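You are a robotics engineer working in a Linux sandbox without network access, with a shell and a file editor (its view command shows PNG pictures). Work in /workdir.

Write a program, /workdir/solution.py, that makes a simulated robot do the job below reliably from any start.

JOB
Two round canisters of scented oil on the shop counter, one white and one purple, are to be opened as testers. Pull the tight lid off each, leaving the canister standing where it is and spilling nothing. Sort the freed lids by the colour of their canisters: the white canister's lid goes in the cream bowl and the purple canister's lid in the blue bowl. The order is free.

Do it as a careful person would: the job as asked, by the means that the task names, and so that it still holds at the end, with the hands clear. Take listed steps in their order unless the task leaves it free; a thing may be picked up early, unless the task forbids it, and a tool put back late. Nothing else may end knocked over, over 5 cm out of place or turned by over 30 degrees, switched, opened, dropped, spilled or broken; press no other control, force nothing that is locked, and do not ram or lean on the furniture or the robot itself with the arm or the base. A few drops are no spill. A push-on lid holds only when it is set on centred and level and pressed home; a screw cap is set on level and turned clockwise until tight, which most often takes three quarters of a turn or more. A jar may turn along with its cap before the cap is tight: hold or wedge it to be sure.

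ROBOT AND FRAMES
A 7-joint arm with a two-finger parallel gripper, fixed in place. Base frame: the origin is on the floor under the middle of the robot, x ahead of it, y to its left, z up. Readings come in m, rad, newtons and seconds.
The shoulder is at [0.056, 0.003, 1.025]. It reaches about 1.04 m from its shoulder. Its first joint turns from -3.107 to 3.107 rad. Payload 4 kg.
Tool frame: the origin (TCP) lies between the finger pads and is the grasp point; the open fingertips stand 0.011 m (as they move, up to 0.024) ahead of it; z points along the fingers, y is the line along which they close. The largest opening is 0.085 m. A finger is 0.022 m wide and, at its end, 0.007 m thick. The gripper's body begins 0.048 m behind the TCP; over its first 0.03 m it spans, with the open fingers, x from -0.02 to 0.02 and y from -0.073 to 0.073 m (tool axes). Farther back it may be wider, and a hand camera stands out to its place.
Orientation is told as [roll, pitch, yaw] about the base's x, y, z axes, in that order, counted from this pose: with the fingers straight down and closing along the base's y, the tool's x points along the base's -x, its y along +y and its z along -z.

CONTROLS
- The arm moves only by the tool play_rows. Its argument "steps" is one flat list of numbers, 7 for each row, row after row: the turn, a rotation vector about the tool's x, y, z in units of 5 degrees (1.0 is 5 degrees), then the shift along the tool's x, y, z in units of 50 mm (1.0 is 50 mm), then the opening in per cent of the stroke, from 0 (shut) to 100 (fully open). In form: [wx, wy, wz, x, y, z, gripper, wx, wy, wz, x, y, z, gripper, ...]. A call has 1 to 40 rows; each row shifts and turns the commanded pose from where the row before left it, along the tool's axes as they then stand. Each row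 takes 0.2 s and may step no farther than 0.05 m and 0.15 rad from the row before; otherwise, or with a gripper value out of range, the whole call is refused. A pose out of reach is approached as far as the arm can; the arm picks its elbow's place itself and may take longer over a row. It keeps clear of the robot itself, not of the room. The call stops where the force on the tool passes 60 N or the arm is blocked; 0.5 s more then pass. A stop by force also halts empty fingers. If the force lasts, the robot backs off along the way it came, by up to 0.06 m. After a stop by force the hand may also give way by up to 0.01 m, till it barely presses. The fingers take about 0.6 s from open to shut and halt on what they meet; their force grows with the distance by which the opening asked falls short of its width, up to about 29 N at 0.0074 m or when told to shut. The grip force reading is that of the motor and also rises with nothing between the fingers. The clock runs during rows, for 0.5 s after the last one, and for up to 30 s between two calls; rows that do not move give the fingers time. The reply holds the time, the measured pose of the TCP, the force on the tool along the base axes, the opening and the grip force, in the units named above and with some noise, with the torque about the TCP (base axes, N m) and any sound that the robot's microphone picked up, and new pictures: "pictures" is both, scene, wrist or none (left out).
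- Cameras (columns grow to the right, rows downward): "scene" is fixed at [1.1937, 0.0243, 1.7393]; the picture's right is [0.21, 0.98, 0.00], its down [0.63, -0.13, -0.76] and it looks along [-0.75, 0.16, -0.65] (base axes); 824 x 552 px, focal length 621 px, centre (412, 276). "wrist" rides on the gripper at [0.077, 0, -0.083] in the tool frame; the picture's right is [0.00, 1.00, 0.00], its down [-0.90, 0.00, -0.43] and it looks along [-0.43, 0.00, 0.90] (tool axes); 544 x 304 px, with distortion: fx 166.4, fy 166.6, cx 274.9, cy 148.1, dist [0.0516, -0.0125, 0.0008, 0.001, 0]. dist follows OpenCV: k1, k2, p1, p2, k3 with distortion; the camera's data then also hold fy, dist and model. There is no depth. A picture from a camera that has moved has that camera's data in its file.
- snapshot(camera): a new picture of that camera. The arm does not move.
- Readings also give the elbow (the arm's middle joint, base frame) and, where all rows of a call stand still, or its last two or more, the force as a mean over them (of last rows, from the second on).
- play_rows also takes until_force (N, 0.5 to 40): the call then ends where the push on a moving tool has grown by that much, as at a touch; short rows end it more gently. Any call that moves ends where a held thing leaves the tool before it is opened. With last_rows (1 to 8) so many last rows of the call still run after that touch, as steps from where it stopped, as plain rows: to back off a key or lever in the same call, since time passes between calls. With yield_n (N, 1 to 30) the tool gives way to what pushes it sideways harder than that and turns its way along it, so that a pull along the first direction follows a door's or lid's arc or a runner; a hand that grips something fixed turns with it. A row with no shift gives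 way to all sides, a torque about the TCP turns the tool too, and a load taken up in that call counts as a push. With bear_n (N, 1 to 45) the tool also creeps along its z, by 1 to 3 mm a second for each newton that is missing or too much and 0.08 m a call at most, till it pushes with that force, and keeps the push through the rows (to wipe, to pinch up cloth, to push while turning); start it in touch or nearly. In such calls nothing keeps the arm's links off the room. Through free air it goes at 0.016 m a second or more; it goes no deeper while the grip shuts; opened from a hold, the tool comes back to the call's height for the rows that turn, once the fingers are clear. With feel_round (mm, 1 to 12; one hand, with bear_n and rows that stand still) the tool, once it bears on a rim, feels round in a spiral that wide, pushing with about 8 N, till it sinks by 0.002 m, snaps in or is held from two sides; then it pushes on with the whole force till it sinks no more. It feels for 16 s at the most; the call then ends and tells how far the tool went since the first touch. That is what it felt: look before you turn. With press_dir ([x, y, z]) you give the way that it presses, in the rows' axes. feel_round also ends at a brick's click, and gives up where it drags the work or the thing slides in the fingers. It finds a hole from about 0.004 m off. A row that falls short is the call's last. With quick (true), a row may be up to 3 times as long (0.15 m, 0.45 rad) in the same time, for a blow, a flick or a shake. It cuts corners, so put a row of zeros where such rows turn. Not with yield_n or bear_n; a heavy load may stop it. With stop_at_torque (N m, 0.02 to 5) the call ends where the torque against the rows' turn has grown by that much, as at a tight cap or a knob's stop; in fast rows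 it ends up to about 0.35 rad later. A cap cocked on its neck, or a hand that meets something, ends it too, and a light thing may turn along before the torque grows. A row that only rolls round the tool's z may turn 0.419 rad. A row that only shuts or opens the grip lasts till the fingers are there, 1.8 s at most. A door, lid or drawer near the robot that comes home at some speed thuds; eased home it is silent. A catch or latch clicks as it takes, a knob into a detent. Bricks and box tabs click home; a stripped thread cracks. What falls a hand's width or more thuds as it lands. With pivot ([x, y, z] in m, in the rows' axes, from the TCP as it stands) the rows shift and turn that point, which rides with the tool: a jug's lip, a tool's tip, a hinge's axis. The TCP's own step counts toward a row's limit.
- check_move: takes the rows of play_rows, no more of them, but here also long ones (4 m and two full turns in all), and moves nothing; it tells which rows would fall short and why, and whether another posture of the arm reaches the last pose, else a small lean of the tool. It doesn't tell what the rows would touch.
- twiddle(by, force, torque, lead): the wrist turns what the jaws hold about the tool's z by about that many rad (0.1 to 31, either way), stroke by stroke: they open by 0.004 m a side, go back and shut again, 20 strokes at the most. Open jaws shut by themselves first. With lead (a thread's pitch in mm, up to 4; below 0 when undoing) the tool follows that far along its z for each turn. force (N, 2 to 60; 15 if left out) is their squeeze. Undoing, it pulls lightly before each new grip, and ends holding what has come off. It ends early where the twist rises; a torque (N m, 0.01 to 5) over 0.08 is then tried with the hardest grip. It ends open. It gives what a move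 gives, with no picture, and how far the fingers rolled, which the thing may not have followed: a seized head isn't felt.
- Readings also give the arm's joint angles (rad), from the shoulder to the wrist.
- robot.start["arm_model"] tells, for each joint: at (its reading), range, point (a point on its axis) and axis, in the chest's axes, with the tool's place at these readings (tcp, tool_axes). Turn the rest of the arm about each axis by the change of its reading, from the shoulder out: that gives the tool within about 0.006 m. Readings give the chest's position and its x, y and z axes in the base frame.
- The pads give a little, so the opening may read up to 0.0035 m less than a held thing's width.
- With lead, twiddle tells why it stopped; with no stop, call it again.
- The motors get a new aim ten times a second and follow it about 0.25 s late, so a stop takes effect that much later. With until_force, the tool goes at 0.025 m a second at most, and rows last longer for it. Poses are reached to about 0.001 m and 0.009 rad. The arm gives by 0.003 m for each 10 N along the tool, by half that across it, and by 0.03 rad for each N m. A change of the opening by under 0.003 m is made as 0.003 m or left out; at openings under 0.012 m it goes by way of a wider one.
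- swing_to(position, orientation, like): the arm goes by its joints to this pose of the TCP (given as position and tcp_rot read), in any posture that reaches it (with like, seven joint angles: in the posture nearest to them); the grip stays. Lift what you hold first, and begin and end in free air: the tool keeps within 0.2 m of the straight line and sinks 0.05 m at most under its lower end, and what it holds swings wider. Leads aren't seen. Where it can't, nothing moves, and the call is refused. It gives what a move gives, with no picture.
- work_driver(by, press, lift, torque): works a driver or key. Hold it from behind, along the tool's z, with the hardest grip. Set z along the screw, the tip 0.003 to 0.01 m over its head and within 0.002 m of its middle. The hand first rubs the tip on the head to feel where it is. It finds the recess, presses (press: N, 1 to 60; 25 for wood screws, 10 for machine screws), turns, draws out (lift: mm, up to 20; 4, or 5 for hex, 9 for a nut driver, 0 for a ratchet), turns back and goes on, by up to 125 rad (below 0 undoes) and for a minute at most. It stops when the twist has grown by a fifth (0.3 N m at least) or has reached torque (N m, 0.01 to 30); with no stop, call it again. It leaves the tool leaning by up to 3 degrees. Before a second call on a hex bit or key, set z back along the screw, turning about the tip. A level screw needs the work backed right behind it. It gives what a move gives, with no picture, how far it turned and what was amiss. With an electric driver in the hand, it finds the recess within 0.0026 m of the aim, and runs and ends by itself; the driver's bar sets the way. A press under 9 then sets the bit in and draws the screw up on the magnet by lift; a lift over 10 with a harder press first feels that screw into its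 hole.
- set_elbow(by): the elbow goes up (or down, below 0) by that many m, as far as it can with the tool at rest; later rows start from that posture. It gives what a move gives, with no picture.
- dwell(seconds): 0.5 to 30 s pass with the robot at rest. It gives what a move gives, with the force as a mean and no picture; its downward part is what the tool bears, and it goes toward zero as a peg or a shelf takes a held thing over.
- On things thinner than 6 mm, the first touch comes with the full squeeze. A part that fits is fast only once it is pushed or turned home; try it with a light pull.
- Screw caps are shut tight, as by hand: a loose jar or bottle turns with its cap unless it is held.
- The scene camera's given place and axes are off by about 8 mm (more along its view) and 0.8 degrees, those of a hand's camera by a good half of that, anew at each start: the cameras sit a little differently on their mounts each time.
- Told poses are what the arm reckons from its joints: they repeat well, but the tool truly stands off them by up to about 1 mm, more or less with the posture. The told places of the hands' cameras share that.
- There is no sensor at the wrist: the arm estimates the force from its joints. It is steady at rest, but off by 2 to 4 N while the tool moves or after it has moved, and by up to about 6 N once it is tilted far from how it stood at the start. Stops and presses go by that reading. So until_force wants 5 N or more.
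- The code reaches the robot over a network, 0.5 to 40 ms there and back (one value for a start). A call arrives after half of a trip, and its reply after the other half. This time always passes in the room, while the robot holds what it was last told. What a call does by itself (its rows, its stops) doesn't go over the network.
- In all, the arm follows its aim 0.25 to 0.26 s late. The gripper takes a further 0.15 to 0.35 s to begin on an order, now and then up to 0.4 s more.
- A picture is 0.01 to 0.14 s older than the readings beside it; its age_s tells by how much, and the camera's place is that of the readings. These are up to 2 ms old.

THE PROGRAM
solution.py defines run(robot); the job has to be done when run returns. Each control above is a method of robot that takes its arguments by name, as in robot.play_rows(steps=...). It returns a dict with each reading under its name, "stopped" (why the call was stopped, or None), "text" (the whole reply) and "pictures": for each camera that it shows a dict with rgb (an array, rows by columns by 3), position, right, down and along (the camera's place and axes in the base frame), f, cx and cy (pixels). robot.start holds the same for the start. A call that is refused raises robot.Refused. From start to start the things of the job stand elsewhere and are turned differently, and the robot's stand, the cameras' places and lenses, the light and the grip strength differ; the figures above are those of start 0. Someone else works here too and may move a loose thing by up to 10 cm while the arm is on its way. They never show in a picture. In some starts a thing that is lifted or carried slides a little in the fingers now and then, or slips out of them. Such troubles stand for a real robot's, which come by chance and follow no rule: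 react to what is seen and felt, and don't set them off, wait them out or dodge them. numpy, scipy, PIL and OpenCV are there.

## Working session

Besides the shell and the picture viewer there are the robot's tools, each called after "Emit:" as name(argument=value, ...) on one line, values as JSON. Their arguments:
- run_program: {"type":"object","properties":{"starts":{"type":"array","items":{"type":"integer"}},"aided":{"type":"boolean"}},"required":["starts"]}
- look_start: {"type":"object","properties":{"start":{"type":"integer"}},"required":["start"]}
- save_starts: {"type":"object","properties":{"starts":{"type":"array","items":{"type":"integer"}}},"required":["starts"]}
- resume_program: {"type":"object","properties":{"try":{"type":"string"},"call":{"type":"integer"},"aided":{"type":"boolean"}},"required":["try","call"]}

Start 0 reads:
time_s: 0.0
position: [0.3696, -0.0538, 1.129]
tcp_rot: [0.0, 0.0, -0.002]
ft_force: [0.0, 0.0, 0.0]
moment: [0.0, 0.0, 0.0]
finger_gap: 0.0851
finger_force: 0.1
joint angles: [-2.227, -0.623, -1.131, 1.569, -0.576, 1.824, -2.121]
elbow: [0.2049, 0.2029, 1.363]
chest position: [-0.0001, 0.0001, 1.0249]
chest axes: [[1.0, 0.0, 0.0], [0.0, 1.0, 0.0], [0.0, 0.0, 1.0]]
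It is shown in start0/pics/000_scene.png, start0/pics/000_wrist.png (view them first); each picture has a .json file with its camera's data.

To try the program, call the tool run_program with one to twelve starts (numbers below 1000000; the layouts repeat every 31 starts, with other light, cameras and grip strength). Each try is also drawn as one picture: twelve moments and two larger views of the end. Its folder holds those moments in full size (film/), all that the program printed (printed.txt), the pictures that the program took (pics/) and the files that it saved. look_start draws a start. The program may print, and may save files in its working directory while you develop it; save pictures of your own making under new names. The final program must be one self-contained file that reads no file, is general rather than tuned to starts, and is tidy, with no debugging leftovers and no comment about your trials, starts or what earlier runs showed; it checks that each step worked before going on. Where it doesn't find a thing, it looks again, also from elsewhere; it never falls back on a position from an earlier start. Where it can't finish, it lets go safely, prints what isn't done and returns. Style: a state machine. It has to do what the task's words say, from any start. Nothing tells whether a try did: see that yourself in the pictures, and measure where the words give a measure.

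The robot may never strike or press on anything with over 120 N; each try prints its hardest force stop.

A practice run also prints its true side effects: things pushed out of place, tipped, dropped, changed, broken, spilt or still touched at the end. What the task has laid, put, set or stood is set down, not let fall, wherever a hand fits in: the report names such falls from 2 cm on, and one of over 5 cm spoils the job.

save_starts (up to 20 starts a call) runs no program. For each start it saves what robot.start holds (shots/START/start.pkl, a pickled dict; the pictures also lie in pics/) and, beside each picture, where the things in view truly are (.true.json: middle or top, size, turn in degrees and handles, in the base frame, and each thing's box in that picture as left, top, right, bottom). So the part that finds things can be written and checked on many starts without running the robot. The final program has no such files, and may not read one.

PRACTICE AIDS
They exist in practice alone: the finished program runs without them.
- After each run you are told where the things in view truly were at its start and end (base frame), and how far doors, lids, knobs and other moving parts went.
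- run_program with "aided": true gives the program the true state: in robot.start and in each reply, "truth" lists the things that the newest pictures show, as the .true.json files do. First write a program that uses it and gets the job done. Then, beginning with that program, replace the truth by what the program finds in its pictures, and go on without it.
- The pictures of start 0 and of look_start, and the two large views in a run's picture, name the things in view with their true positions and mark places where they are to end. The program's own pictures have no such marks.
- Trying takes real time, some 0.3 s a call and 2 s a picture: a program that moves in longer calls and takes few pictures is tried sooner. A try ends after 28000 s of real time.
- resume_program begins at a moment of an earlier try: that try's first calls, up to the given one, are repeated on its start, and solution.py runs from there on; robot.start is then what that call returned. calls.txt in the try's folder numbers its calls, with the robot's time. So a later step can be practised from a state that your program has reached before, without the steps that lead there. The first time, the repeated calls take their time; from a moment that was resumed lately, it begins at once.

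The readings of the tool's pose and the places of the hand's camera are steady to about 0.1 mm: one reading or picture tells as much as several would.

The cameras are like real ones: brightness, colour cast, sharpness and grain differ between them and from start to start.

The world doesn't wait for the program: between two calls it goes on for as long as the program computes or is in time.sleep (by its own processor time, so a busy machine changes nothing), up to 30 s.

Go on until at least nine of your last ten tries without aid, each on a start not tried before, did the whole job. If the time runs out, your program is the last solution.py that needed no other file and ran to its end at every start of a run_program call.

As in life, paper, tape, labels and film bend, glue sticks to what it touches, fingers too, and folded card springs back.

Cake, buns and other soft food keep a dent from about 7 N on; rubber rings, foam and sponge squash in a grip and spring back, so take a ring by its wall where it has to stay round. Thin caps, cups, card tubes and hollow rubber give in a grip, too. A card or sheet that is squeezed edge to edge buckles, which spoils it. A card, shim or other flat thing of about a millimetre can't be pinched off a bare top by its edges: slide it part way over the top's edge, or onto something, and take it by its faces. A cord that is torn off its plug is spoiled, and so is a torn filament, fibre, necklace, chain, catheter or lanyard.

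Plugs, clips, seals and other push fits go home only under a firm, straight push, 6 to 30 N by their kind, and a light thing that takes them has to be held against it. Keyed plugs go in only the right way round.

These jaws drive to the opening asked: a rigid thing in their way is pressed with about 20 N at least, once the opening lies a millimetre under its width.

```bash
cd /workdir; ls -laR . | head -50; cat start0/pics/*.json; nproc; python3 -V; python3 -c "import cv2, scipy, numpy; print(cv2.__version__, scipy.__version__, numpy.__version__)"
```

```text
.:
total 16
drwxr-xr-x  4 agent agent 4096 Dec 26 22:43 .
drwxr-xr-x 22 root  root  4096 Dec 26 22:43 ..
drwxr-xr-x  2 agent agent 4096 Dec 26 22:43 pics
drwxr-xr-x  3 agent agent 4096 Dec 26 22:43 start0

./pics:
total 8
drwxr-xr-x 2 agent agent 4096 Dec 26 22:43 .
drwxr-xr-x 4 agent agent 4096 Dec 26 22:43 ..

./start0:
total 12
drwxr-xr-x 3 agent agent 4096 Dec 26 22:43 .
drwxr-xr-x 4 agent agent 4096 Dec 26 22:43 ..
drwxr-xr-x 2 agent agent 4096 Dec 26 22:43 pics

./start0/pics:
total 836
drwxr-xr-x 2 agent agent   4096 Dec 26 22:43 .
drwxr-xr-x 3 agent agent   4096 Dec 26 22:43 ..
-rw-r--r-- 1 agent agent    194 Jan  1  1970 000_scene.json
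-rw-r--r-- 1 agent agent 604437 Jan  1  1970 000_scene.png
-rw-r--r-- 1 agent agent    272 Jan  1  1970 000_wrist.json
-rw-r--r-- 1 agent agent 229704 Jan  1  1970 000_wrist.png
{"position": [1.1937, 0.0243, 1.7393], "right": [0.2084, 0.978, 0.0], "down": [0.6325, -0.1348, -0.7628], "along": [-0.746, 0.159, -0.6467], "f": 620.7, "cx": 412.0, "cy": 276.0, "age_s": 0.111}{"position": [0.2936, -0.0541, 1.2124], "right": [-0.0, 1.0, -0.0014], "down": [0.9028, 0.0007, 0.4301], "along": [0.4301, -0.0012, -0.9028], "f": 166.4, "cx": 274.9, "cy": 148.1, "fy": 166.6, "dist": [0.0516, -0.0125, 0.0008, 0.001, 0], "model": "radial", "age_s": 0.118}2
Python 3.13.15
4.12.0 1.16.1 2.3.5
```

View /workdir/start0/pics/000_scene.png

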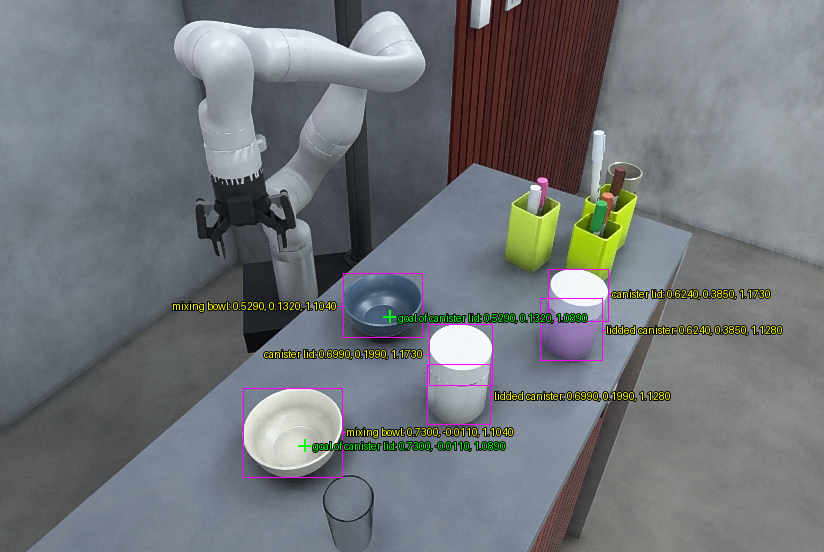

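View /workdir/start0/pics/000_wrist.png

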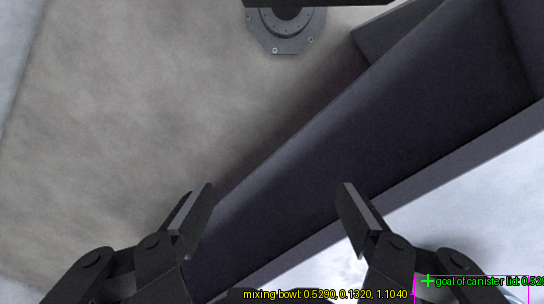

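Emit:
save_starts(starts=[0,1,2,3,4,5,6,7,8,9,10,11,12,13,14,15,16,17,18,19])

```text
shots/0: start.pkl, pics/000_scene.true.json, pics/000_wrist.true.json
shots/1: start.pkl, pics/000_scene.true.json, pics/000_wrist.true.json
shots/2: start.pkl, pics/000_scene.true.json, pics/000_wrist.true.json
shots/3: start.pkl, pics/000_scene.true.json, pics/000_wrist.true.json
shots/4: start.pkl, pics/000_scene.true.json, pics/000_wrist.true.json
shots/5: start.pkl, pics/000_scene.true.json, pics/000_wrist.true.json
shots/6: start.pkl, pics/000_scene.true.json, pics/000_wrist.true.json
shots/7: start.pkl, pics/000_scene.true.json, pics/000_wrist.true.json
shots/8: start.pkl, pics/000_scene.true.json, pics/000_wrist.true.json
shots/9: start.pkl, pics/000_scene.true.json, pics/000_wrist.true.json
shots/10: start.pkl, pics/000_scene.true.json, pics/000_wrist.true.json
shots/11: start.pkl, pics/000_scene.true.json, pics/000_wrist.true.json
shots/12: start.pkl, pics/000_scene.true.json, pics/000_wrist.true.json
shots/13: start.pkl, pics/000_scene.true.json, pics/000_wrist.true.json
shots/14: start.pkl, pics/000_scene.true.json, pics/000_wrist.true.json
shots/15: start.pkl, pics/000_scene.true.json, pics/000_wrist.true.json
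shots/16: start.pkl, pics/000_scene.true.json, pics/000_wrist.true.json
shots/17: start.pkl, pics/000_scene.true.json, pics/000_wrist.true.json
shots/18: start.pkl, pics/000_scene.true.json, pics/000_wrist.true.json
shots/19: start.pkl, pics/000_scene.true.json, pics/000_wrist.true.json
```

```bash
cd /workdir; ls -R shots/0; cat shots/0/pics/*.true.json; python3 -c "
import pickle
d=pickle.load(open('shots/0/start.pkl','rb'))
for k,v in d.items():
    if k=='pictures':
        for c,p in v.items(): print(c,{a:(b if a!='rgb' else b.shape) for a,b in p.items()})
    else: print(k,':',v)
"
```

```text
shots/0:
pics
start.pkl

shots/0/pics:
000_scene.json
000_scene.png
000_scene.true.json
000_wrist.json
000_wrist.png
000_wrist.true.json
{"time_s": 0.0, "things": [{"name": "lidded canister", "centre": [0.699, 0.199, 1.128], "size": [0.076, 0.076, 0.097], "yaw": -36.0, "tilt": 0, "foot_top_z": [1.079, 1.176], "box": [427, 364, 490, 424]}, {"name": "canister lid", "centre": [0.699, 0.199, 1.173], "size": [0.076, 0.076, 0.028], "yaw": -36.0, "tilt": 0, "foot_top_z": [1.159, 1.187], "box": [429, 324, 492, 385]}, {"name": "mixing bowl", "centre": [0.73, -0.011, 1.104], "size": [0.116, 0.113, 0.049], "yaw": -148.0, "tilt": 0, "foot_top_z": [1.079, 1.128], "box": [243, 388, 342, 477]}, {"name": "lidded canister", "centre": [0.624, 0.385, 1.128], "size": [0.076, 0.076, 0.097], "yaw": -49.0, "tilt": 0, "foot_top_z": [1.079, 1.176], "box": [540, 298, 602, 360]}, {"name": "canister lid", "centre": [0.624, 0.385, 1.173], "size": [0.076, 0.076, 0.028], "yaw": -49.0, "tilt": 0, "foot_top_z": [1.159, 1.187], "box": [548, 269, 608, 321]}, {"name": "mixing bowl", "centre": [0.529, 0.132, 1.104], "size": [0.116, 0.113, 0.049], "yaw": -15.0, "tilt": 0, "foot_top_z": [1.079, 1.128], "box": [343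, 273, 422, 337]}]}{"time_s": 0.0, "things": [{"name": "lidded canister", "centre": [0.699, 0.199, 1.128], "size": [0.076, 0.076, 0.097], "yaw": -36.0, "tilt": 0, "foot_top_z": [1.079, 1.176]}, {"name": "canister lid", "centre": [0.699, 0.199, 1.173], "size": [0.076, 0.076, 0.028], "yaw": -36.0, "tilt": 0, "foot_top_z": [1.159, 1.187]}, {"name": "mixing bowl", "centre": [0.73, -0.011, 1.104], "size": [0.116, 0.113, 0.049], "yaw": -148.0, "tilt": 0, "foot_top_z": [1.079, 1.128]}, {"name": "lidded canister", "centre": [0.624, 0.385, 1.128], "size": [0.076, 0.076, 0.097], "yaw": -49.0, "tilt": 0, "foot_top_z": [1.079, 1.176]}, {"name": "canister lid", "centre": [0.624, 0.385, 1.173], "size": [0.076, 0.076, 0.028], "yaw": -49.0, "tilt": 0, "foot_top_z": [1.159, 1.187]}, {"name": "mixing bowl", "centre": [0.529, 0.132, 1.104], "size": [0.116, 0.113, 0.049], "yaw": -15.0, "tilt": 0, "foot_top_z": [1.079, 1.128], "box": [414, 275, 528, 309]}]}stopped : None
text : time_s: 0.0
position: [0.3696, -0.0538, 1.129]
tcp_rot: [0.0, 0.0, -0.002]
ft_force: [0.0, 0.0, 0.0]
moment: [0.0, 0.0, 0.0]
finger_gap: 0.0851
finger_force: 0.1
joint angles: [-2.227, -0.623, -1.131, 1.569, -0.576, 1.824, -2.121]
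elbow: [0.2049, 0.2029, 1.363]
chest position: [-0.0001, 0.0001, 1.0249]
chest axes: [[1.0, 0.0, 0.0], [0.0, 1.0, 0.0], [0.0, 0.0, 1.0]]
time_s : 0.0
position : [0.3696, -0.0538, 1.129]
tcp_rot : [0.0, 0.0, -0.002]
ft_force : [0.0, 0.0, 0.0]
moment : [0.0, 0.0, 0.0]
finger_gap : 0.0851
finger_force : 0.1
joint angles : [-2.227, -0.623, -1.131, 1.569, -0.576, 1.824, -2.121]
elbow : [0.2049, 0.2029, 1.363]
chest position : [-0.0001, 0.0001, 1.0249]
chest axes : [[1.0, 0.0, 0.0], [0.0, 1.0, 0.0], [0.0, 0.0, 1.0]]
scene {'position': array([1.1937, 0.0243, 1.7393]), 'right': array([0.2084, 0.978 , 0.    ]), 'down': array([ 0.6325, -0.1348, -0.7628]), 'along': array([-0.746 ,  0.159 , -0.6467]), 'f': 620.7, 'cx': 412.0, 'cy': 276.0, 'age_s': 0.111, 'rgb': (552, 824, 3)}
wrist {'position': array([ 0.2936, -0.0541,  1.2124]), 'right': array([-0.    ,  1.    , -0.0014]), 'down': array([9.028e-01, 7.000e-04, 4.301e-01]), 'along': array([ 0.4301, -0.0012, -0.9028]), 'f': 166.4, 'cx': 274.9, 'cy': 148.1, 'fy': 166.6, 'dist': array([ 0.0516, -0.0125,  0.0008,  0.001 ,  0.    ]), 'model': 'radial', 'age_s': 0.118, 'rgb': (304, 544, 3)}
arm_model : {'at': [-2.22774, -0.62221, -1.13097, 1.56905, -0.57561, 1.82352, -2.12127], 'range': [[-3.05433, 3.05433], [-2.19911, 2.19911], [-3.05433, 3.05433], [0.03491, 2.53073], [-3.05433, 3.05433], [-2.04204, 2.04204], [-3.05433, 3.05433]], 'point': [[0.06, 0.0, -0.1284], [0.0557, 0.0033, 0.0], [0.1256, 0.1043, 0.1709], [0.2055, 0.2034, 0.3385], [0.3159, 0.0334, 0.3872], [0.3697, -0.054, 0.4136], [0.3697, -0.0539, 0.2462]], 'axis': [[0.0, 0.0, 1.0], [0.7918, -0.6107, 0.0], [-0.356, -0.4615, -0.8126], [0.7862, 0.3222, -0.5274], [-0.5058, 0.8258, -0.2496], [0.8528, 0.5223, -0.0003], [0.0005, -0.0003, 1.0]], 'slides': [False, False, False, False, False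, False, False], 'tcp': [0.3696, -0.0538, 0.1041], 'tool_axes': [[-1.0, 0.001, 0.0005], [0.001, 1.0, 0.0003], [-0.0005, 0.0003, -1.0]]}
```

Emit:
save_starts(starts=[20,21,22,23,24,25,26,27,28,29,30])

```text
start 20: the simulator could not run this start; take another
shots/21: start.pkl, pics/000_scene.true.json, pics/000_wrist.true.json
shots/22: start.pkl, pics/000_scene.true.json, pics/000_wrist.true.json
shots/23: start.pkl, pics/000_scene.true.json, pics/000_wrist.true.json
shots/24: start.pkl, pics/000_scene.true.json, pics/000_wrist.true.json
shots/25: start.pkl, pics/000_scene.true.json, pics/000_wrist.true.json
shots/26: start.pkl, pics/000_scene.true.json, pics/000_wrist.true.json
start 27: the simulator could not run this start; take another
shots/28: start.pkl, pics/000_scene.true.json, pics/000_wrist.true.json
shots/29: start.pkl, pics/000_scene.true.json, pics/000_wrist.true.json
shots/30: start.pkl, pics/000_scene.true.json, pics/000_wrist.true.json
```

```bash
cd /workdir; cat > dev_sheet.py <<'E'
import pickle,json,numpy as np,cv2,sys
ims=[]
for s in range(20):
    d=pickle.load(open(f'shots/{s}/start.pkl','rb'))
    t=json.load(open(f'shots/{s}/pics/000_scene.true.json'))
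    p=d['pictures']['scene']
    print(s,d['position'],d['tcp_rot'],'cam',p['position'],p['along'],p['f'],p['rgb'].shape, d['chest position'])
    for x in t['things']: print('    ',x['name'],x['centre'],x['size'],x['foot_top_z'],x.get('box'))
    im=p['rgb'][:,:,::-1].copy(); cv2.putText(im,str(s),(10,30),0,1,(0,0,255),2)
    ims.append(im)
for k in range(5):
    a=ims[4*k:4*k+4]
    cv2.imwrite(f'pics/sheet{k}.png',np.vstack([np.hstack(a[:2]),np.hstack(a[2:])]))
E
python3 dev_sheet.py
```

```text
0 [0.3696, -0.0538, 1.129] [0.0, 0.0, -0.002] cam [1.1937 0.0243 1.7393] [-0.746   0.159  -0.6467] 620.7 (552, 824, 3) [-0.0001, 0.0001, 1.0249]
     lidded canister [0.699, 0.199, 1.128] [0.076, 0.076, 0.097] [1.079, 1.176] [427, 364, 490, 424]
     canister lid [0.699, 0.199, 1.173] [0.076, 0.076, 0.028] [1.159, 1.187] [429, 324, 492, 385]
     mixing bowl [0.73, -0.011, 1.104] [0.116, 0.113, 0.049] [1.079, 1.128] [243, 388, 342, 477]
     lidded canister [0.624, 0.385, 1.128] [0.076, 0.076, 0.097] [1.079, 1.176] [540, 298, 602, 360]
     canister lid [0.624, 0.385, 1.173] [0.076, 0.076, 0.028] [1.159, 1.187] [548, 269, 608, 321]
     mixing bowl [0.529, 0.132, 1.104] [0.116, 0.113, 0.049] [1.079, 1.128] [343, 273, 422, 337]
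1 [0.4932, -0.0762, 1.1296] [0.0, 0.0, 0.0] cam [ 0.5958 -0.3415  1.9141] [-0.0416  0.6166 -0.7862] 719.5 (552, 824, 3) [-0.0001, 0.0001, 1.0247]
     lidded canister [0.745, 0.26, 1.128] [0.076, 0.076, 0.097] [1.079, 1.176] [534, 261, 597, 319]
     canister lid [0.745, 0.26, 1.173] [0.076, 0.076, 0.028] [1.159, 1.187] [541, 228, 603, 286]
     mixing bowl [0.765, 0.006, 1.104] [0.116, 0.113, 0.049] [1.079, 1.128] [543, 409, 645, 507]
     lidded canister [0.53, 0.297, 1.128] [0.076, 0.076, 0.097] [1.079, 1.176] [383, 238, 438, 288]
     canister lid [0.53, 0.297, 1.173] [0.076, 0.076, 0.028] [1.159, 1.187] [382, 200, 439, 255]
     mixing bowl [0.6, 0.148, 1.104] [0.116, 0.113, 0.049] [1.079, 1.128] [411, 304, 501, 386]
     small glass [0.918, 0.034, 1.119] [0.052, 0.051, 0.08] [1.079, 1.159] [694, 408, 758, 474]
2 [0.4919, 0.0713, 1.1291] [0.0, 0.0, 0.002] cam [ 1.1369 -0.3149  1.8015] [-0.557   0.4458 -0.7007] 599.3 (552, 824, 3) [-0.0001, -0.0001, 1.025]
     lidded canister [0.878, 0.157, 1.128] [0.076, 0.076, 0.097] [1.079, 1.176] [520, 361, 583, 420]
     canister lid [0.878, 0.157, 1.173] [0.076, 0.076, 0.028] [1.159, 1.187] [527, 329, 590, 387]
     mixing bowl [0.796, -0.109, 1.104] [0.116, 0.113, 0.049] [1.079, 1.128] [310, 402, 404, 491]
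     lidded canister [0.706, 0.24, 1.128] [0.076, 0.076, 0.097] [1.079, 1.176] [480, 265, 533, 318]
     canister lid [0.706, 0.24, 1.173] [0.076, 0.076, 0.028] [1.159, 1.187] [485, 238, 536, 284]
     mixing bowl [0.62, 0.011, 1.104] [0.116, 0.113, 0.049] [1.079, 1.128] [318, 288, 395, 354]
     pen pot [0.599, 0.278, 1.135] [0.06, 0.06, 0.112] [1.079, 1.191] [456, 196, 502, 271]
     marker cap [0.609, 0.269, 1.206] [0.017, 0.018, 0.045] [1.183, 1.228] [476, 192, 490, 220]
     marker cap [0.591, 0.287, 1.206] [0.017, 0.018, 0.045] [1.183, 1.228] [476, 183, 490, 208]
     marker pen [0.669, 0.349, 1.151] [0.014, 0.014, 0.136] [1.083, 1.219] [537, 218, 546, 224]
     marker pen [0.584, 0.387, 1.183] [0.014, 0.014, 0.201] [1.083, 1.284] [517, 155, 525, 193]
     pen pot [0.659, 0.359, 1.129] [0.055, 0.06, 0.1] [1.079, 1.179] [518, 202, 561, 270]
     marker cap [0.669, 0.35, 1.206] [0.017, 0.018, 0.045] [1.183, 1.228] [537, 192, 553, 220]
     marker cap [0.651, 0.368, 1.206] [0.017, 0.018, 0.045] [1.183, 1.228] [537, 182, 552, 209]
     marker cap [0.576, 0.378, 1.27] [0.017, 0.018, 0.045] [1.246, 1.293] [516, 127, 527, 156]
     pen pot [0.59, 0.414, 1.129] [0.075, 0.06, 0.1] [1.079, 1.179] [507, 170, 553, 237]
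3 [0.4875, 0.0947, 1.1293] [0.0, 0.0, -0.002] cam [ 1.1405 -0.1639  1.8462] [-0.5599  0.334  -0.7583] 605.4 (552, 824, 3) [-0.0, 0.0001, 1.0248]
     lidded canister [0.805, 0.19, 1.128] [0.076, 0.076, 0.097] [1.079, 1.176] [480, 339, 537, 393]
     canister lid [0.805, 0.19, 1.173] [0.076, 0.076, 0.028] [1.159, 1.187] [484, 307, 542, 365]
     mixing bowl [0.843, 0.034, 1.104] [0.116, 0.113, 0.049] [1.079, 1.128] [385, 389, 474, 474]
     lidded canister [0.708, 0.248, 1.128] [0.076, 0.076, 0.097] [1.079, 1.176] [474, 280, 527, 325]
     canister lid [0.708, 0.248, 1.173] [0.076, 0.076, 0.028] [1.159, 1.187] [477, 247, 531, 298]
     mixing bowl [0.614, 0.059, 1.104] [0.116, 0.113, 0.049] [1.079, 1.128] [325, 273, 401, 340]
     pen pot [0.55, 0.327, 1.135] [0.06, 0.06, 0.112] [1.079, 1.191] [460, 171, 507, 247]
     marker cap [0.561, 0.317, 1.206] [0.017, 0.018, 0.045] [1.183, 1.228] [478, 169, 492, 197]
     marker cap [0.542, 0.336, 1.206] [0.017, 0.018, 0.045] [1.183, 1.228] [483, 159, 494, 181]
     marker pen [0.62, 0.398, 1.151] [0.014, 0.014, 0.136] [1.083, 1.219] [540, 199, 550, 205]
     pen pot [0.61, 0.408, 1.129] [0.055, 0.06, 0.1] [1.079, 1.179] [518, 180, 567, 249]
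     marker cap [0.621, 0.399, 1.206] [0.017, 0.018, 0.045] [1.183, 1.228] [541, 172, 556, 201]
     marker pen [0.535, 0.436, 1.183] [0.014, 0.014, 0.201] [1.083, 1.284] [527, 132, 536, 171]
     marker cap [0.602, 0.417, 1.206] [0.017, 0.018, 0.045] [1.183, 1.228] [542, 162, 558, 187]
     marker cap [0.527, 0.427, 1.27] [0.017, 0.018, 0.045] [1.246, 1.293] [525, 103, 537, 133]
     pen pot [0.542, 0.462, 1.129] [0.075, 0.06, 0.1] [1.079, 1.179] [517, 145, 567, 212]
4 [0.477, -0.1426, 1.1293] [0.0, 0.0, 0.0] cam [ 0.7867 -0.3826  1.8354] [-0.2945  0.6388 -0.7108] 669.9 (552, 824, 3) [0.0002, -0.0001, 1.0247]
     lidded canister [0.499, 0.154, 1.128] [0.076, 0.076, 0.097] [1.079, 1.176] [354, 304, 410, 357]
     canister lid [0.499, 0.154, 1.173] [0.076, 0.076, 0.028] [1.159, 1.187] [353, 266, 410, 322]
     mixing bowl [0.583, 0.342, 1.104] [0.116, 0.113, 0.049] [1.079, 1.128] [448, 223, 524, 285]
     lidded canister [0.66, -0.034, 1.128] [0.076, 0.076, 0.097] [1.079, 1.176] [404, 464, 473, 523]
     canister lid [0.66, -0.034, 1.173] [0.076, 0.076, 0.028] [1.159, 1.187] [404, 417, 475, 493]
     mixing bowl [0.762, 0.186, 1.104] [0.116, 0.113, 0.049] [1.079, 1.128] [530, 328, 620, 407]
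     marker cap [0.793, -0.115, 1.206] [0.017, 0.018, 0.045] [1.183, 1.228] [534, 543, 553, 552]
     marker pen [0.853, -0.033, 1.151] [0.014, 0.014, 0.136] [1.083, 1.219] [603, 520, 624, 552]
     pen pot [0.863, -0.043, 1.135] [0.06, 0.06, 0.112] [1.079, 1.191] [573, 498, 669, 552]
     marker cap [0.853, -0.034, 1.206] [0.017, 0.018, 0.045] [1.183, 1.228] [611, 492, 639, 529]
     marker pen [0.872, -0.052, 1.151] [0.014, 0.014, 0.136] [1.083, 1.219] [621, 544, 630, 552]
     marker cap [0.871, -0.052, 1.206] [0.017, 0.018, 0.045] [1.183, 1.228] [625, 516, 655, 552]
5 [0.4901, -0.0931, 1.1295] [0.0, 0.0, 0.0] cam [0.226  0.5976 1.7781] [ 0.4319 -0.6381 -0.6375] 718.9 (552, 824, 3) [-0.0, -0.0001, 1.0248]
     lidded canister [0.606, 0.168, 1.128] [0.076, 0.076, 0.097] [1.079, 1.176] [316, 374, 382, 438]
     canister lid [0.606, 0.168, 1.173] [0.076, 0.076, 0.028] [1.159, 1.187] [313, 332, 380, 396]
     mixing bowl [0.657, -0.049, 1.104] [0.116, 0.113, 0.049] [1.079, 1.128] [373, 253, 455, 318]
     lidded canister [0.595, 0.308, 1.128] [0.076, 0.076, 0.097] [1.079, 1.176] [239, 455, 318, 531]
     canister lid [0.595, 0.308, 1.173] [0.076, 0.076, 0.028] [1.159, 1.187] [233, 413, 311, 491]
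     mixing bowl [0.455, 0.071, 1.104] [0.116, 0.113, 0.049] [1.079, 1.128] [451, 355, 548, 440]
     small glass [0.806, -0.078, 1.119] [0.052, 0.051, 0.08] [1.079, 1.159] [324, 207, 359, 266]
     marker pen [0.389, 0.269, 1.151] [0.014, 0.014, 0.136] [1.083, 1.219] [455, 519, 464, 552]
     marker cap [0.389, 0.269, 1.206] [0.017, 0.018, 0.045] [1.183, 1.228] [455, 480, 476, 523]
     pen pot [0.379, 0.279, 1.135] [0.06, 0.06, 0.112] [1.079, 1.191] [434, 496, 506, 552]
     marker pen [0.371, 0.287, 1.151] [0.014, 0.014, 0.136] [1.083, 1.219] [464, 544, 480, 552]
     marker cap [0.371, 0.288, 1.206] [0.017, 0.018, 0.045] [1.183, 1.228] [462, 505, 484, 550]
6 [0.3727, -0.0314, 1.1297] [0.0, -0.002, 0.002] cam [0.143  0.6492 1.7266] [ 0.4832 -0.6512 -0.5852] 698.4 (552, 824, 3) [0.0, -0.0, 1.0248]
     lidded canister [0.662, 0.242, 1.128] [0.076, 0.076, 0.097] [1.079, 1.176] [221, 352, 289, 420]
     canister lid [0.662, 0.242, 1.173] [0.076, 0.076, 0.028] [1.159, 1.187] [217, 315, 284, 374]
     mixing bowl [0.744, 0.076, 1.104] [0.116, 0.113, 0.049] [1.079, 1.128] [258, 264, 339, 326]
     lidded canister [0.581, 0.408, 1.128] [0.076, 0.076, 0.097] [1.079, 1.176] [149, 469, 235, 551]
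     canister lid [0.581, 0.408, 1.173] [0.076, 0.076, 0.028] [1.159, 1.187] [141, 425, 226, 505]
     mixing bowl [0.494, 0.168, 1.104] [0.116, 0.113, 0.049] [1.079, 1.128] [351, 363, 448, 445]
     kraft gift box [0.813, -0.035, 1.135] [0.066, 0.05, 0.112] [1.079, 1.191] [296, 193, 334, 273]
7 [0.3729, 0.0133, 1.1292] [0.0, 0.0, 0.0] cam [0.0276 0.7821 1.9336] [ 0.3557 -0.4439 -0.8224] 699.4 (552, 824, 3) [0.0, 0.0001, 1.0246]
     lidded canister [0.376, 0.658, 1.128] [0.076, 0.076, 0.097] [1.079, 1.176] [216, 416, 285, 477]
     canister lid [0.376, 0.658, 1.173] [0.076, 0.076, 0.028] [1.159, 1.187] [205, 385, 277, 456]
     mixing bowl [0.5, 0.404, 1.104] [0.116, 0.113, 0.049] [1.079, 1.128] [278, 218, 360, 291]
     lidded canister [0.193, 0.611, 1.128] [0.076, 0.076, 0.097] [1.079, 1.176] [357, 500, 424, 546]
     canister lid [0.193, 0.611, 1.173] [0.076, 0.076, 0.028] [1.159, 1.187] [354, 452, 425, 529]
     mixing bowl [0.359, 0.369, 1.104] [0.116, 0.113, 0.049] [1.079, 1.128] [370, 253, 454, 329]
8 [0.4859, -0.1118, 1.1294] [0.0, 0.0, 0.0] cam [0.8244 0.5552 1.9379] [-0.3508 -0.4507 -0.8208] 606.8 (552, 824, 3) [0.0001, 0.0001, 1.0248]
     lidded canister [0.452, 0.165, 1.128] [0.076, 0.076, 0.097] [1.079, 1.176] [414, 287, 462, 329]
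     canister lid [0.452, 0.165, 1.173] [0.076, 0.076, 0.028] [1.159, 1.187] [414, 254, 464, 305]
     mixing bowl [0.578, 0.341, 1.104] [0.116, 0.113, 0.049] [1.079, 1.128] [407, 386, 489, 467]
     lidded canister [0.67, 0.036, 1.128] [0.076, 0.076, 0.097] [1.079, 1.176] [253, 298, 306, 346]
     canister lid [0.67, 0.036, 1.173] [0.076, 0.076, 0.028] [1.159, 1.187] [246, 271, 300, 322]
     mixing bowl [0.727, 0.277, 1.104] [0.116, 0.113, 0.049] [1.079, 1.128] [291, 413, 377, 497]
     marker pen [0.762, -0.083, 1.151] [0.014, 0.014, 0.136] [1.083, 1.219] [177, 272, 187, 284]
     pen pot [0.772, -0.093, 1.129] [0.055, 0.06, 0.1] [1.079, 1.179] [147, 256, 211, 324]
     marker cap [0.762, -0.084, 1.206] [0.017, 0.018, 0.045] [1.183, 1.228] [165, 250, 185, 276]
     marker pen [0.781, -0.102, 1.151] [0.014, 0.014, 0.136] [1.083, 1.219] [160, 270, 178, 290]
     marker cap [0.78, -0.102, 1.206] [0.017, 0.018, 0.045] [1.183, 1.228] [148, 248, 169, 274]
     pen pot [0.841, -0.148, 1.129] [0.075, 0.06, 0.1] [1.079, 1.179] [84, 252, 161, 322]
     pen pot [0.832, -0.012, 1.135] [0.06, 0.06, 0.112] [1.079, 1.191] [127, 304, 202, 381]
     marker cap [0.822, -0.003, 1.206] [0.017, 0.018, 0.045] [1.183, 1.228] [150, 308, 172, 334]
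     marker pen [0.847, -0.121, 1.183] [0.014, 0.014, 0.201] [1.083, 1.284] [95, 262, 127, 291]
     marker pen [0.841, -0.021, 1.151] [0.014, 0.014, 0.136] [1.083, 1.219] [146, 326, 165, 345]
9 [0.3717, 0.0317, 1.1297] [0.0, -0.002, 0.002] cam [1.0027 0.3561 1.904 ] [-0.4513 -0.4226 -0.7859] 758.3 (552, 824, 3) [-0.0001, -0.0, 1.025]
     lidded canister [0.797, 0.093, 1.128] [0.076, 0.076, 0.097] [1.079, 1.176] [318, 487, 392, 544]
     canister lid [0.797, 0.093, 1.173] [0.076, 0.076, 0.028] [1.159, 1.187] [314, 435, 391, 518]
     mixing bowl [0.818, -0.172, 1.104] [0.116, 0.113, 0.049] [1.079, 1.128] [136, 319, 236, 408]
     lidded canister [0.61, 0.185, 1.128] [0.076, 0.076, 0.097] [1.079, 1.176] [497, 414, 571, 478]
     canister lid [0.61, 0.185, 1.173] [0.076, 0.076, 0.028] [1.159, 1.187] [503, 373, 578, 449]
     mixing bowl [0.571, -0.005, 1.104] [0.116, 0.113, 0.049] [1.079, 1.128] [384, 277, 478, 361]
     marker pen [0.528, 0.278, 1.151] [0.014, 0.014, 0.136] [1.083, 1.219] [648, 411, 664, 427]
     pen pot [0.518, 0.288, 1.135] [0.06, 0.06, 0.112] [1.079, 1.191] [621, 379, 705, 478]
     marker pen [0.51, 0.296, 1.151] [0.014, 0.014, 0.136] [1.083, 1.219] [664, 410, 687, 430]
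     marker cap [0.529, 0.278, 1.206] [0.017, 0.018, 0.045] [1.183, 1.228] [651, 381, 679, 417]
     marker cap [0.51, 0.297, 1.206] [0.017, 0.018, 0.045] [1.183, 1.228] [675, 381, 704, 416]
     marker pen [0.503, 0.397, 1.183] [0.014, 0.014, 0.201] [1.083, 1.284] [758, 429, 803, 503]
     marker pen [0.589, 0.359, 1.151] [0.014, 0.014, 0.136] [1.083, 1.219] [685, 500, 701, 525]
     pen pot [0.579, 0.368, 1.129] [0.055, 0.06, 0.1] [1.079, 1.179] [655, 472, 742, 552]
     marker pen [0.571, 0.377, 1.151] [0.014, 0.014, 0.136] [1.083, 1.219] [692, 500, 727, 529]
     marker cap [0.59, 0.359, 1.206] [0.017, 0.018, 0.045] [1.183, 1.228] [689, 474, 721, 510]
10 [0.3725, 0.0181, 1.129] [-0.002, 0.0, 0.0] cam [ 0.7542 -0.4949  1.9132] [-0.4386  0.3681 -0.8198] 583.4 (552, 824, 3) [0.0003, 0.0001, 1.0245]
     lidded canister [0.549, -0.318, 1.128] [0.076, 0.076, 0.097] [1.079, 1.176] [391, 447, 448, 486]
     canister lid [0.549, -0.318, 1.173] [0.076, 0.076, 0.028] [1.159, 1.187] [390, 404, 449, 469]
     mixing bowl [0.422, -0.445, 1.104] [0.116, 0.113, 0.049] [1.079, 1.128] [247, 396, 332, 478]
     lidded canister [0.593, -0.109, 1.128] [0.076, 0.076, 0.097] [1.079, 1.176] [519, 365, 577, 418]
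     canister lid [0.593, -0.109, 1.173] [0.076, 0.076, 0.028] [1.159, 1.187] [526, 339, 585, 397]
     mixing bowl [0.365, -0.185, 1.104] [0.116, 0.113, 0.049] [1.079, 1.128] [373, 277, 447, 344]
     marker pen [0.448, -0.009, 1.151] [0.014, 0.014, 0.136] [1.083, 1.219] [522, 264, 535, 281]
     pen pot [0.448, -0.021, 1.135] [0.06, 0.06, 0.112] [1.079, 1.191] [494, 244, 552, 321]
     marker cap [0.449, -0.009, 1.206] [0.017, 0.018, 0.045] [1.183, 1.228] [528, 240, 542, 266]
     marker cap [0.449, -0.035, 1.206] [0.017, 0.018, 0.045] [1.183, 1.228] [514, 248, 529, 275]
     marker pen [0.515, 0.068, 1.183] [0.014, 0.014, 0.201] [1.083, 1.284] [591, 235, 608, 278]
     marker pen [0.548, 0.006, 1.151] [0.014, 0.014, 0.136] [1.083, 1.219] [576, 302, 591, 324]
     pen pot [0.548, -0.006, 1.129] [0.055, 0.06, 0.1] [1.079, 1.179] [545, 284, 607, 351]
     pen pot [0.538, 0.082, 1.129] [0.075, 0.06, 0.1] [1.079, 1.179] [578, 249, 644, 321]
     marker pen [0.548, -0.02, 1.151] [0.014, 0.014, 0.136] [1.083, 1.219] [569, 309, 579, 320]
     marker pen [0.538, 0.094, 1.151] [0.014, 0.014, 0.136] [1.083, 1.219] [605, 265, 624, 290]
11 [0.3735, 0.014, 1.1295] [-0.004, 0.0, 0.0] cam [0.9692 0.613  1.73  ] [-0.7631 -0.2482 -0.5967] 740.9 (552, 824, 3) [-0.0001, -0.0002, 1.0247]
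     lidded canister [0.397, 0.671, 1.128] [0.076, 0.076, 0.097] [1.079, 1.176] [588, 407, 674, 493]
     canister lid [0.397, 0.671, 1.173] [0.076, 0.076, 0.028] [1.159, 1.187] [598, 369, 682, 444]
     mixing bowl [0.42, 0.531, 1.104] [0.116, 0.113, 0.049] [1.079, 1.128] [439, 383, 549, 478]
     lidded canister [0.255, 0.648, 1.128] [0.076, 0.076, 0.097] [1.079, 1.176] [583, 322, 657, 390]
     canister lid [0.255, 0.648, 1.173] [0.076, 0.076, 0.028] [1.159, 1.187] [591, 285, 663, 346]
     mixing bowl [0.329, 0.37, 1.104] [0.116, 0.113, 0.049] [1.079, 1.128] [331, 307, 427, 385]
12 [0.4887, 0.0888, 1.1293] [0.0, 0.0, 0.0] cam [ 0.8527 -0.3341  1.8672] [-0.39    0.5178 -0.7614] 659.3 (552, 824, 3) [-0.0002, 0.0002, 1.0249]
     lidded canister [0.775, 0.083, 1.128] [0.076, 0.076, 0.097] [1.079, 1.176] [529, 412, 598, 477]
     canister lid [0.775, 0.083, 1.173] [0.076, 0.076, 0.028] [1.159, 1.187] [537, 381, 607, 450]
     mixing bowl [0.578, -0.07, 1.104] [0.116, 0.113, 0.049] [1.079, 1.128] [314, 395, 409, 485]
     lidded canister [0.757, 0.272, 1.128] [0.076, 0.076, 0.097] [1.079, 1.176] [584, 307, 650, 367]
     canister lid [0.757, 0.272, 1.173] [0.076, 0.076, 0.028] [1.159, 1.187] [595, 279, 658, 336]
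     mixing bowl [0.537, 0.257, 1.104] [0.116, 0.113, 0.049] [1.079, 1.128] [441, 235, 518, 301]
     kraft gift box [0.55, -0.2, 1.135] [0.066, 0.05, 0.112] [1.079, 1.191] [221, 448, 309, 552]
     small glass [0.72, -0.116, 1.119] [0.052, 0.051, 0.08] [1.079, 1.159] [410, 503, 459, 552]
     marker cap [0.671, 0.423, 1.206] [0.017, 0.018, 0.045] [1.183, 1.228] [612, 185, 631, 215]
     pen pot [0.67, 0.437, 1.135] [0.06, 0.06, 0.112] [1.079, 1.191] [582, 186, 649, 270]
     kraft gift box [0.55, -0.3, 1.135] [0.066, 0.05, 0.112] [1.079, 1.191] [164, 520, 230, 552]
     marker pen [0.67, 0.449, 1.151] [0.014, 0.014, 0.136] [1.083, 1.219] [621, 205, 629, 219]
     marker cap [0.671, 0.449, 1.206] [0.017, 0.018, 0.045] [1.183, 1.228] [625, 176, 638, 206]
     marker pen [0.77, 0.438, 1.151] [0.014, 0.014, 0.136] [1.083, 1.219] [678, 235, 689, 244]
13 [0.4844, -0.1179, 1.1291] [0.0, 0.0, 0.0] cam [ 1.1113 -0.0029  1.8314] [-0.6852  0.1919 -0.7026] 620.9 (552, 824, 3) [0.0001, 0.0, 1.0248]
     lidded canister [0.463, 0.156, 1.128] [0.076, 0.076, 0.097] [1.079, 1.176] [377, 280, 426, 329]
     canister lid [0.463, 0.156, 1.173] [0.076, 0.076, 0.028] [1.159, 1.187] [376, 248, 426, 296]
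     mixing bowl [0.598, 0.362, 1.104] [0.116, 0.113, 0.049] [1.079, 1.128] [519, 300, 598, 367]
     lidded canister [0.709, 0.035, 1.128] [0.076, 0.076, 0.097] [1.079, 1.176] [327, 433, 390, 489]
     canister lid [0.709, 0.035, 1.173] [0.076, 0.076, 0.028] [1.159, 1.187] [324, 394, 388, 461]
     mixing bowl [0.742, 0.257, 1.104] [0.116, 0.113, 0.049] [1.079, 1.128] [487, 390, 577, 473]
     marker pen [0.746, -0.067, 1.151] [0.014, 0.014, 0.136] [1.083, 1.219] [270, 473, 288, 503]
     pen pot [0.756, -0.077, 1.129] [0.055, 0.06, 0.1] [1.079, 1.179] [234, 457, 311, 550]
     marker cap [0.745, -0.068, 1.206] [0.017, 0.018, 0.045] [1.183, 1.228] [261, 445, 282, 478]
     marker pen [0.764, -0.086, 1.151] [0.014, 0.014, 0.136] [1.083, 1.219] [255, 491, 273, 513]
     marker cap [0.764, -0.086, 1.206] [0.017, 0.018, 0.045] [1.183, 1.228] [245, 464, 268, 498]
     pen pot [0.825, -0.132, 1.129] [0.075, 0.06, 0.1] [1.079, 1.179] [191, 516, 267, 552]
     marker pen [0.806, 0.014, 1.151] [0.014, 0.014, 0.136] [1.083, 1.219] [350, 505, 366, 539]
     marker pen [0.832, -0.105, 1.183] [0.014, 0.014, 0.201] [1.083, 1.284] [236, 537, 254, 552]
     pen pot [0.816, 0.004, 1.135] [0.06, 0.06, 0.112] [1.079, 1.191] [312, 476, 388, 552]
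     marker cap [0.806, 0.014, 1.206] [0.017, 0.018, 0.045] [1.183, 1.228] [345, 475, 364, 509]
14 [0.4905, -0.0915, 1.1292] [0.0, 0.0, 0.0] cam [ 1.0235 -0.3865  1.7329] [-0.534   0.615  -0.5802] 725.1 (552, 824, 3) [-0.0, 0.0, 1.025]
     lidded canister [0.613, 0.138, 1.128] [0.076, 0.076, 0.097] [1.079, 1.176] [404, 349, 467, 412]
     canister lid [0.613, 0.138, 1.173] [0.076, 0.076, 0.028] [1.159, 1.187] [404, 308, 468, 367]
     mixing bowl [0.692, 0.028, 1.104] [0.116, 0.113, 0.049] [1.079, 1.128] [372, 411, 479, 505]
     lidded canister [0.643, 0.327, 1.128] [0.076, 0.076, 0.097] [1.079, 1.176] [509, 287, 570, 348]
     canister lid [0.643, 0.327, 1.173] [0.076, 0.076, 0.028] [1.159, 1.187] [514, 254, 573, 304]
     mixing bowl [0.45, 0.109, 1.104] [0.116, 0.113, 0.049] [1.079, 1.128] [283, 294, 370, 363]
     small glass [0.835, -0.049, 1.119] [0.052, 0.051, 0.08] [1.079, 1.159] [464, 533, 520, 552]
     marker cap [0.418, 0.298, 1.206] [0.017, 0.018, 0.045] [1.183, 1.228] [398, 191, 410, 222]
     pen pot [0.408, 0.308, 1.135] [0.06, 0.06, 0.112] [1.079, 1.191] [381, 201, 424, 284]
     marker cap [0.4, 0.317, 1.206] [0.017, 0.018, 0.045] [1.183, 1.228] [397, 183, 409, 213]
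15 [0.3872, -0.2978, 1.1295] [0.0, 0.0, 0.0] cam [ 0.9558 -0.2898  1.8644] [-0.5794  0.4301 -0.6923] 758.3 (552, 824, 3) [-0.0001, -0.0, 1.0248]
     lidded canister [0.441, 0.175, 1.128] [0.076, 0.076, 0.097] [1.079, 1.176] [426, 319, 486, 376]
     canister lid [0.441, 0.175, 1.173] [0.076, 0.076, 0.028] [1.159, 1.187] [428, 280, 488, 337]
     mixing bowl [0.596, 0.378, 1.104] [0.116, 0.113, 0.049] [1.079, 1.128] [603, 305, 693, 379]
     lidded canister [0.486, 0.025, 1.128] [0.076, 0.076, 0.097] [1.079, 1.176] [351, 396, 415, 456]
     canister lid [0.486, 0.025, 1.173] [0.076, 0.076, 0.028] [1.159, 1.187] [350, 352, 415, 418]
     mixing bowl [0.621, 0.127, 1.104] [0.116, 0.113, 0.049] [1.079, 1.128] [472, 403, 571, 494]
     marker pen [0.44, -0.266, 1.151] [0.014, 0.014, 0.136] [1.083, 1.219] [119, 483, 140, 505]
     pen pot [0.44, -0.254, 1.129] [0.075, 0.06, 0.1] [1.079, 1.179] [95, 445, 195, 552]
     tip cup [0.45, -0.352, 1.129] [0.06, 0.06, 0.1] [1.079, 1.179] [9, 510, 87, 552]
     marker cap [0.439, -0.266, 1.206] [0.017, 0.018, 0.045] [1.183, 1.228] [104, 450, 132, 489]
     marker pen [0.464, -0.24, 1.183] [0.014, 0.014, 0.201] [1.083, 1.284] [141, 457, 167, 495]
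     marker pen [0.43, -0.178, 1.151] [0.014, 0.014, 0.136] [1.083, 1.219] [194, 434, 211, 456]
     pen pot [0.43, -0.166, 1.129] [0.055, 0.06, 0.1] [1.079, 1.179] [180, 403, 247, 505]
     marker cap [0.429, -0.178, 1.206] [0.017, 0.018, 0.045] [1.183, 1.228] [184, 401, 207, 439]
     marker pen [0.43, -0.152, 1.151] [0.014, 0.014, 0.136] [1.083, 1.219] [215, 424, 233, 447]
     marker cap [0.429, -0.152, 1.206] [0.017, 0.018, 0.045] [1.183, 1.228] [207, 390, 229, 428]
16 [0.4852, -0.1149, 1.129] [0.0, 0.0, 0.002] cam [ 0.1058 -1.1281  1.8118] [ 0.0935  0.696  -0.7119] 619.4 (552, 824, 3) [-0.0001, -0.0001, 1.0248]
     lidded canister [0.222, -0.761, 1.128] [0.076, 0.076, 0.097] [1.079, 1.176] [426, 440, 492, 497]
     canister lid [0.222, -0.761, 1.173] [0.076, 0.076, 0.028] [1.159, 1.187] [428, 397, 495, 467]
     mixing bowl [0.069, -0.71, 1.104] [0.116, 0.113, 0.049] [1.079, 1.128] [281, 390, 376, 479]
     lidded canister [0.326, -0.68, 1.128] [0.076, 0.076, 0.097] [1.079, 1.176] [492, 367, 556, 428]
     canister lid [0.326, -0.68, 1.173] [0.076, 0.076, 0.028] [1.159, 1.187] [498, 334, 561, 396]
     mixing bowl [0.114, -0.507, 1.104] [0.116, 0.113, 0.049] [1.079, 1.128] [312, 277, 392, 344]
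     tip cup [0.623, -0.439, 1.129] [0.06, 0.06, 0.1] [1.079, 1.179] [644, 205, 690, 248]
     marker pen [0.534, -0.509, 1.183] [0.014, 0.014, 0.201] [1.083, 1.284] [628, 216, 645, 264]
     marker pen [0.569, -0.507, 1.151] [0.014, 0.014, 0.136] [1.083, 1.219] [648, 248, 660, 264]
     marker pen [0.433, -0.516, 1.151] [0.014, 0.014, 0.136] [1.083, 1.219] [566, 264, 574, 279]
     pen pot [0.561, -0.515, 1.129] [0.075, 0.06, 0.1] [1.079, 1.179] [613, 234, 682, 298]
     marker cap [0.57, -0.508, 1.206] [0.017, 0.018, 0.045] [1.183, 1.228] [651, 221, 672, 251]
     marker cap [0.433, -0.517, 1.206] [0.017, 0.018, 0.045] [1.183, 1.228] [569, 234, 583, 265]
     marker cap [0.525, -0.501, 1.27] [0.017, 0.018, 0.045] [1.246, 1.293] [634, 184, 651, 218]
     pen pot [0.424, -0.525, 1.135] [0.06, 0.06, 0.112] [1.079, 1.191] [529, 243, 595, 331]
     marker cap [0.415, -0.535, 1.206] [0.017, 0.018, 0.045] [1.183, 1.228] [556, 244, 574, 275]
17 [0.4884, 0.0898, 1.1291] [0.0, 0.0, 0.0] cam [ 0.9727 -0.3947  1.8083] [-0.4441  0.552  -0.7058] 638.5 (552, 824, 3) [-0.0001, -0.0001, 1.0248]
     lidded canister [0.766, 0.196, 1.128] [0.076, 0.076, 0.097] [1.079, 1.176] [521, 311, 582, 369]
     canister lid [0.766, 0.196, 1.173] [0.076, 0.076, 0.028] [1.159, 1.187] [527, 279, 587, 334]
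     mixing bowl [0.803, -0.043, 1.104] [0.116, 0.113, 0.049] [1.079, 1.128] [428, 422, 528, 517]
     lidded canister [0.619, 0.211, 1.128] [0.076, 0.076, 0.097] [1.079, 1.176] [445, 265, 498, 316]
     canister lid [0.619, 0.211, 1.173] [0.076, 0.076, 0.028] [1.159, 1.187] [447, 231, 500, 280]
     mixing bowl [0.569, 0.053, 1.104] [0.116, 0.113, 0.049] [1.079, 1.128] [337, 294, 420, 364]
     pen pot [0.509, 0.297, 1.135] [0.06, 0.06, 0.112] [1.079, 1.191] [427, 178, 466, 253]
     marker cap [0.52, 0.288, 1.206] [0.017, 0.018, 0.045] [1.183, 1.228] [443, 172, 456, 200]
     marker cap [0.501, 0.306, 1.206] [0.017, 0.018, 0.045] [1.183, 1.228] [440, 163, 453, 191]
     marker pen [0.58, 0.368, 1.151] [0.014, 0.014, 0.136] [1.083, 1.219] [503, 190, 512, 195]
     pen pot [0.57, 0.378, 1.129] [0.055, 0.06, 0.1] [1.079, 1.179] [482, 176, 525, 242]
     marker cap [0.58, 0.368, 1.206] [0.017, 0.018, 0.045] [1.183, 1.228] [503, 162, 517, 192]
     marker pen [0.561, 0.386, 1.151] [0.014, 0.014, 0.136] [1.083, 1.219] [498, 181, 503, 195]
     marker cap [0.562, 0.387, 1.206] [0.017, 0.018, 0.045] [1.183, 1.228] [499, 153, 513, 182]
     marker pen [0.494, 0.406, 1.183] [0.014, 0.014, 0.201] [1.083, 1.284] [470, 128, 482, 167]
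     marker cap [0.486, 0.397, 1.27] [0.017, 0.018, 0.045] [1.246, 1.293] [467, 100, 480, 130]
18 [0.489, -0.0967, 1.1298] [0.0, 0.0, 0.0] cam [ 0.9118 -0.3247  1.9653] [-0.5554 -0.1234 -0.8223] 758.3 (552, 824, 3) [0.0001, 0.0001, 1.0248]
     lidded canister [0.516, -0.526, 1.128] [0.076, 0.076, 0.097] [1.079, 1.176] [285, 367, 350, 420]
     canister lid [0.516, -0.526, 1.173] [0.076, 0.076, 0.028] [1.159, 1.187] [281, 326, 347, 394]
     mixing bowl [0.471, -0.706, 1.104] [0.116, 0.113, 0.049] [1.079, 1.128] [149, 281, 240, 363]
     lidded canister [0.584, -0.319, 1.128] [0.076, 0.076, 0.097] [1.079, 1.176] [438, 455, 507, 510]
     canister lid [0.584, -0.319, 1.173] [0.076, 0.076, 0.028] [1.159, 1.187] [441, 414, 512, 488]
     mixing bowl [0.434, -0.369, 1.104] [0.116, 0.113, 0.049] [1.079, 1.128] [409, 308, 500, 392]
     marker pen [0.62, -0.176, 1.151] [0.014, 0.014, 0.136] [1.083, 1.219] [585, 508, 608, 531]
     pen pot [0.62, -0.188, 1.135] [0.06, 0.06, 0.112] [1.079, 1.191] [545, 469, 628, 552]
     marker pen [0.62, -0.202, 1.151] [0.014, 0.014, 0.136] [1.083, 1.219] [565, 504, 583, 523]
     marker cap [0.621, -0.176, 1.206] [0.017, 0.018, 0.045] [1.183, 1.228] [597, 486, 623, 516]
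     marker cap [0.621, -0.202, 1.206] [0.017, 0.018, 0.045] [1.183, 1.228] [572, 481, 597, 511]
     pen pot [0.71, -0.086, 1.129] [0.075, 0.06, 0.1] [1.079, 1.179] None
     marker cap [0.675, -0.101, 1.27] [0.017, 0.018, 0.045] [1.246, 1.293] [695, 536, 723, 552]
     tip cup [0.7, 0.012, 1.129] [0.06, 0.06, 0.1] [1.079, 1.179] None
     pen pot [0.72, -0.173, 1.129] [0.055, 0.06, 0.1] [1.079, 1.179] None
19 [0.3715, -0.0407, 1.1295] [0.0, 0.0, 0.0] cam [-0.2551 -0.4932  1.7012] [ 0.8437  0.1726 -0.5083] 758.3 (552, 824, 3) [0.0001, -0.0001, 1.0246]
     lidded canister [0.578, -0.454, 1.128] [0.076, 0.076, 0.097] [1.079, 1.176] [470, 308, 531, 371]
     canister lid [0.578, -0.454, 1.173] [0.076, 0.076, 0.028] [1.159, 1.187] [473, 273, 533, 322]
     mixing bowl [0.433, -0.584, 1.104] [0.116, 0.113, 0.049] [1.079, 1.128] [551, 378, 656, 461]
     lidded canister [0.555, -0.208, 1.128] [0.076, 0.076, 0.097] [1.079, 1.176] [287, 297, 346, 360]
     canister lid [0.555, -0.208, 1.173] [0.076, 0.076, 0.028] [1.159, 1.187] [285, 264, 344, 311]
     mixing bowl [0.415, -0.415, 1.104] [0.116, 0.113, 0.049] [1.079, 1.128] [403, 370, 504, 452]
     pen pot [0.52, -0.05, 1.135] [0.06, 0.06, 0.112] [1.079, 1.191] [159, 263, 230, 361]
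     marker pen [0.52, -0.038, 1.151] [0.014, 0.014, 0.136] [1.083, 1.219] [177, 282, 189, 290]
     marker cap [0.521, -0.038, 1.206] [0.017, 0.018, 0.045] [1.183, 1.228] [170, 248, 188, 284]
     marker cap [0.521, -0.064, 1.206] [0.017, 0.018, 0.045] [1.183, 1.228] [189, 250, 207, 286]
     marker pen [0.587, 0.038, 1.183] [0.014, 0.014, 0.201] [1.083, 1.284] [137, 214, 160, 258]
     pen pot [0.62, -0.036, 1.129] [0.055, 0.06, 0.1] [1.079, 1.179] [186, 237, 246, 318]
     marker pen [0.62, -0.05, 1.151] [0.014, 0.014, 0.136] [1.083, 1.219] [217, 247, 227, 258]
     marker pen [0.62, -0.024, 1.151] [0.014, 0.014, 0.136] [1.083, 1.219] [199, 246, 212, 259]
     pen pot [0.61, 0.052, 1.129] [0.075, 0.06, 0.1] [1.079, 1.179] [136, 235, 188, 317]
     marker cap [0.575, 0.037, 1.27] [0.017, 0.018, 0.045] [1.246, 1.293] [127, 182, 148, 217]
```

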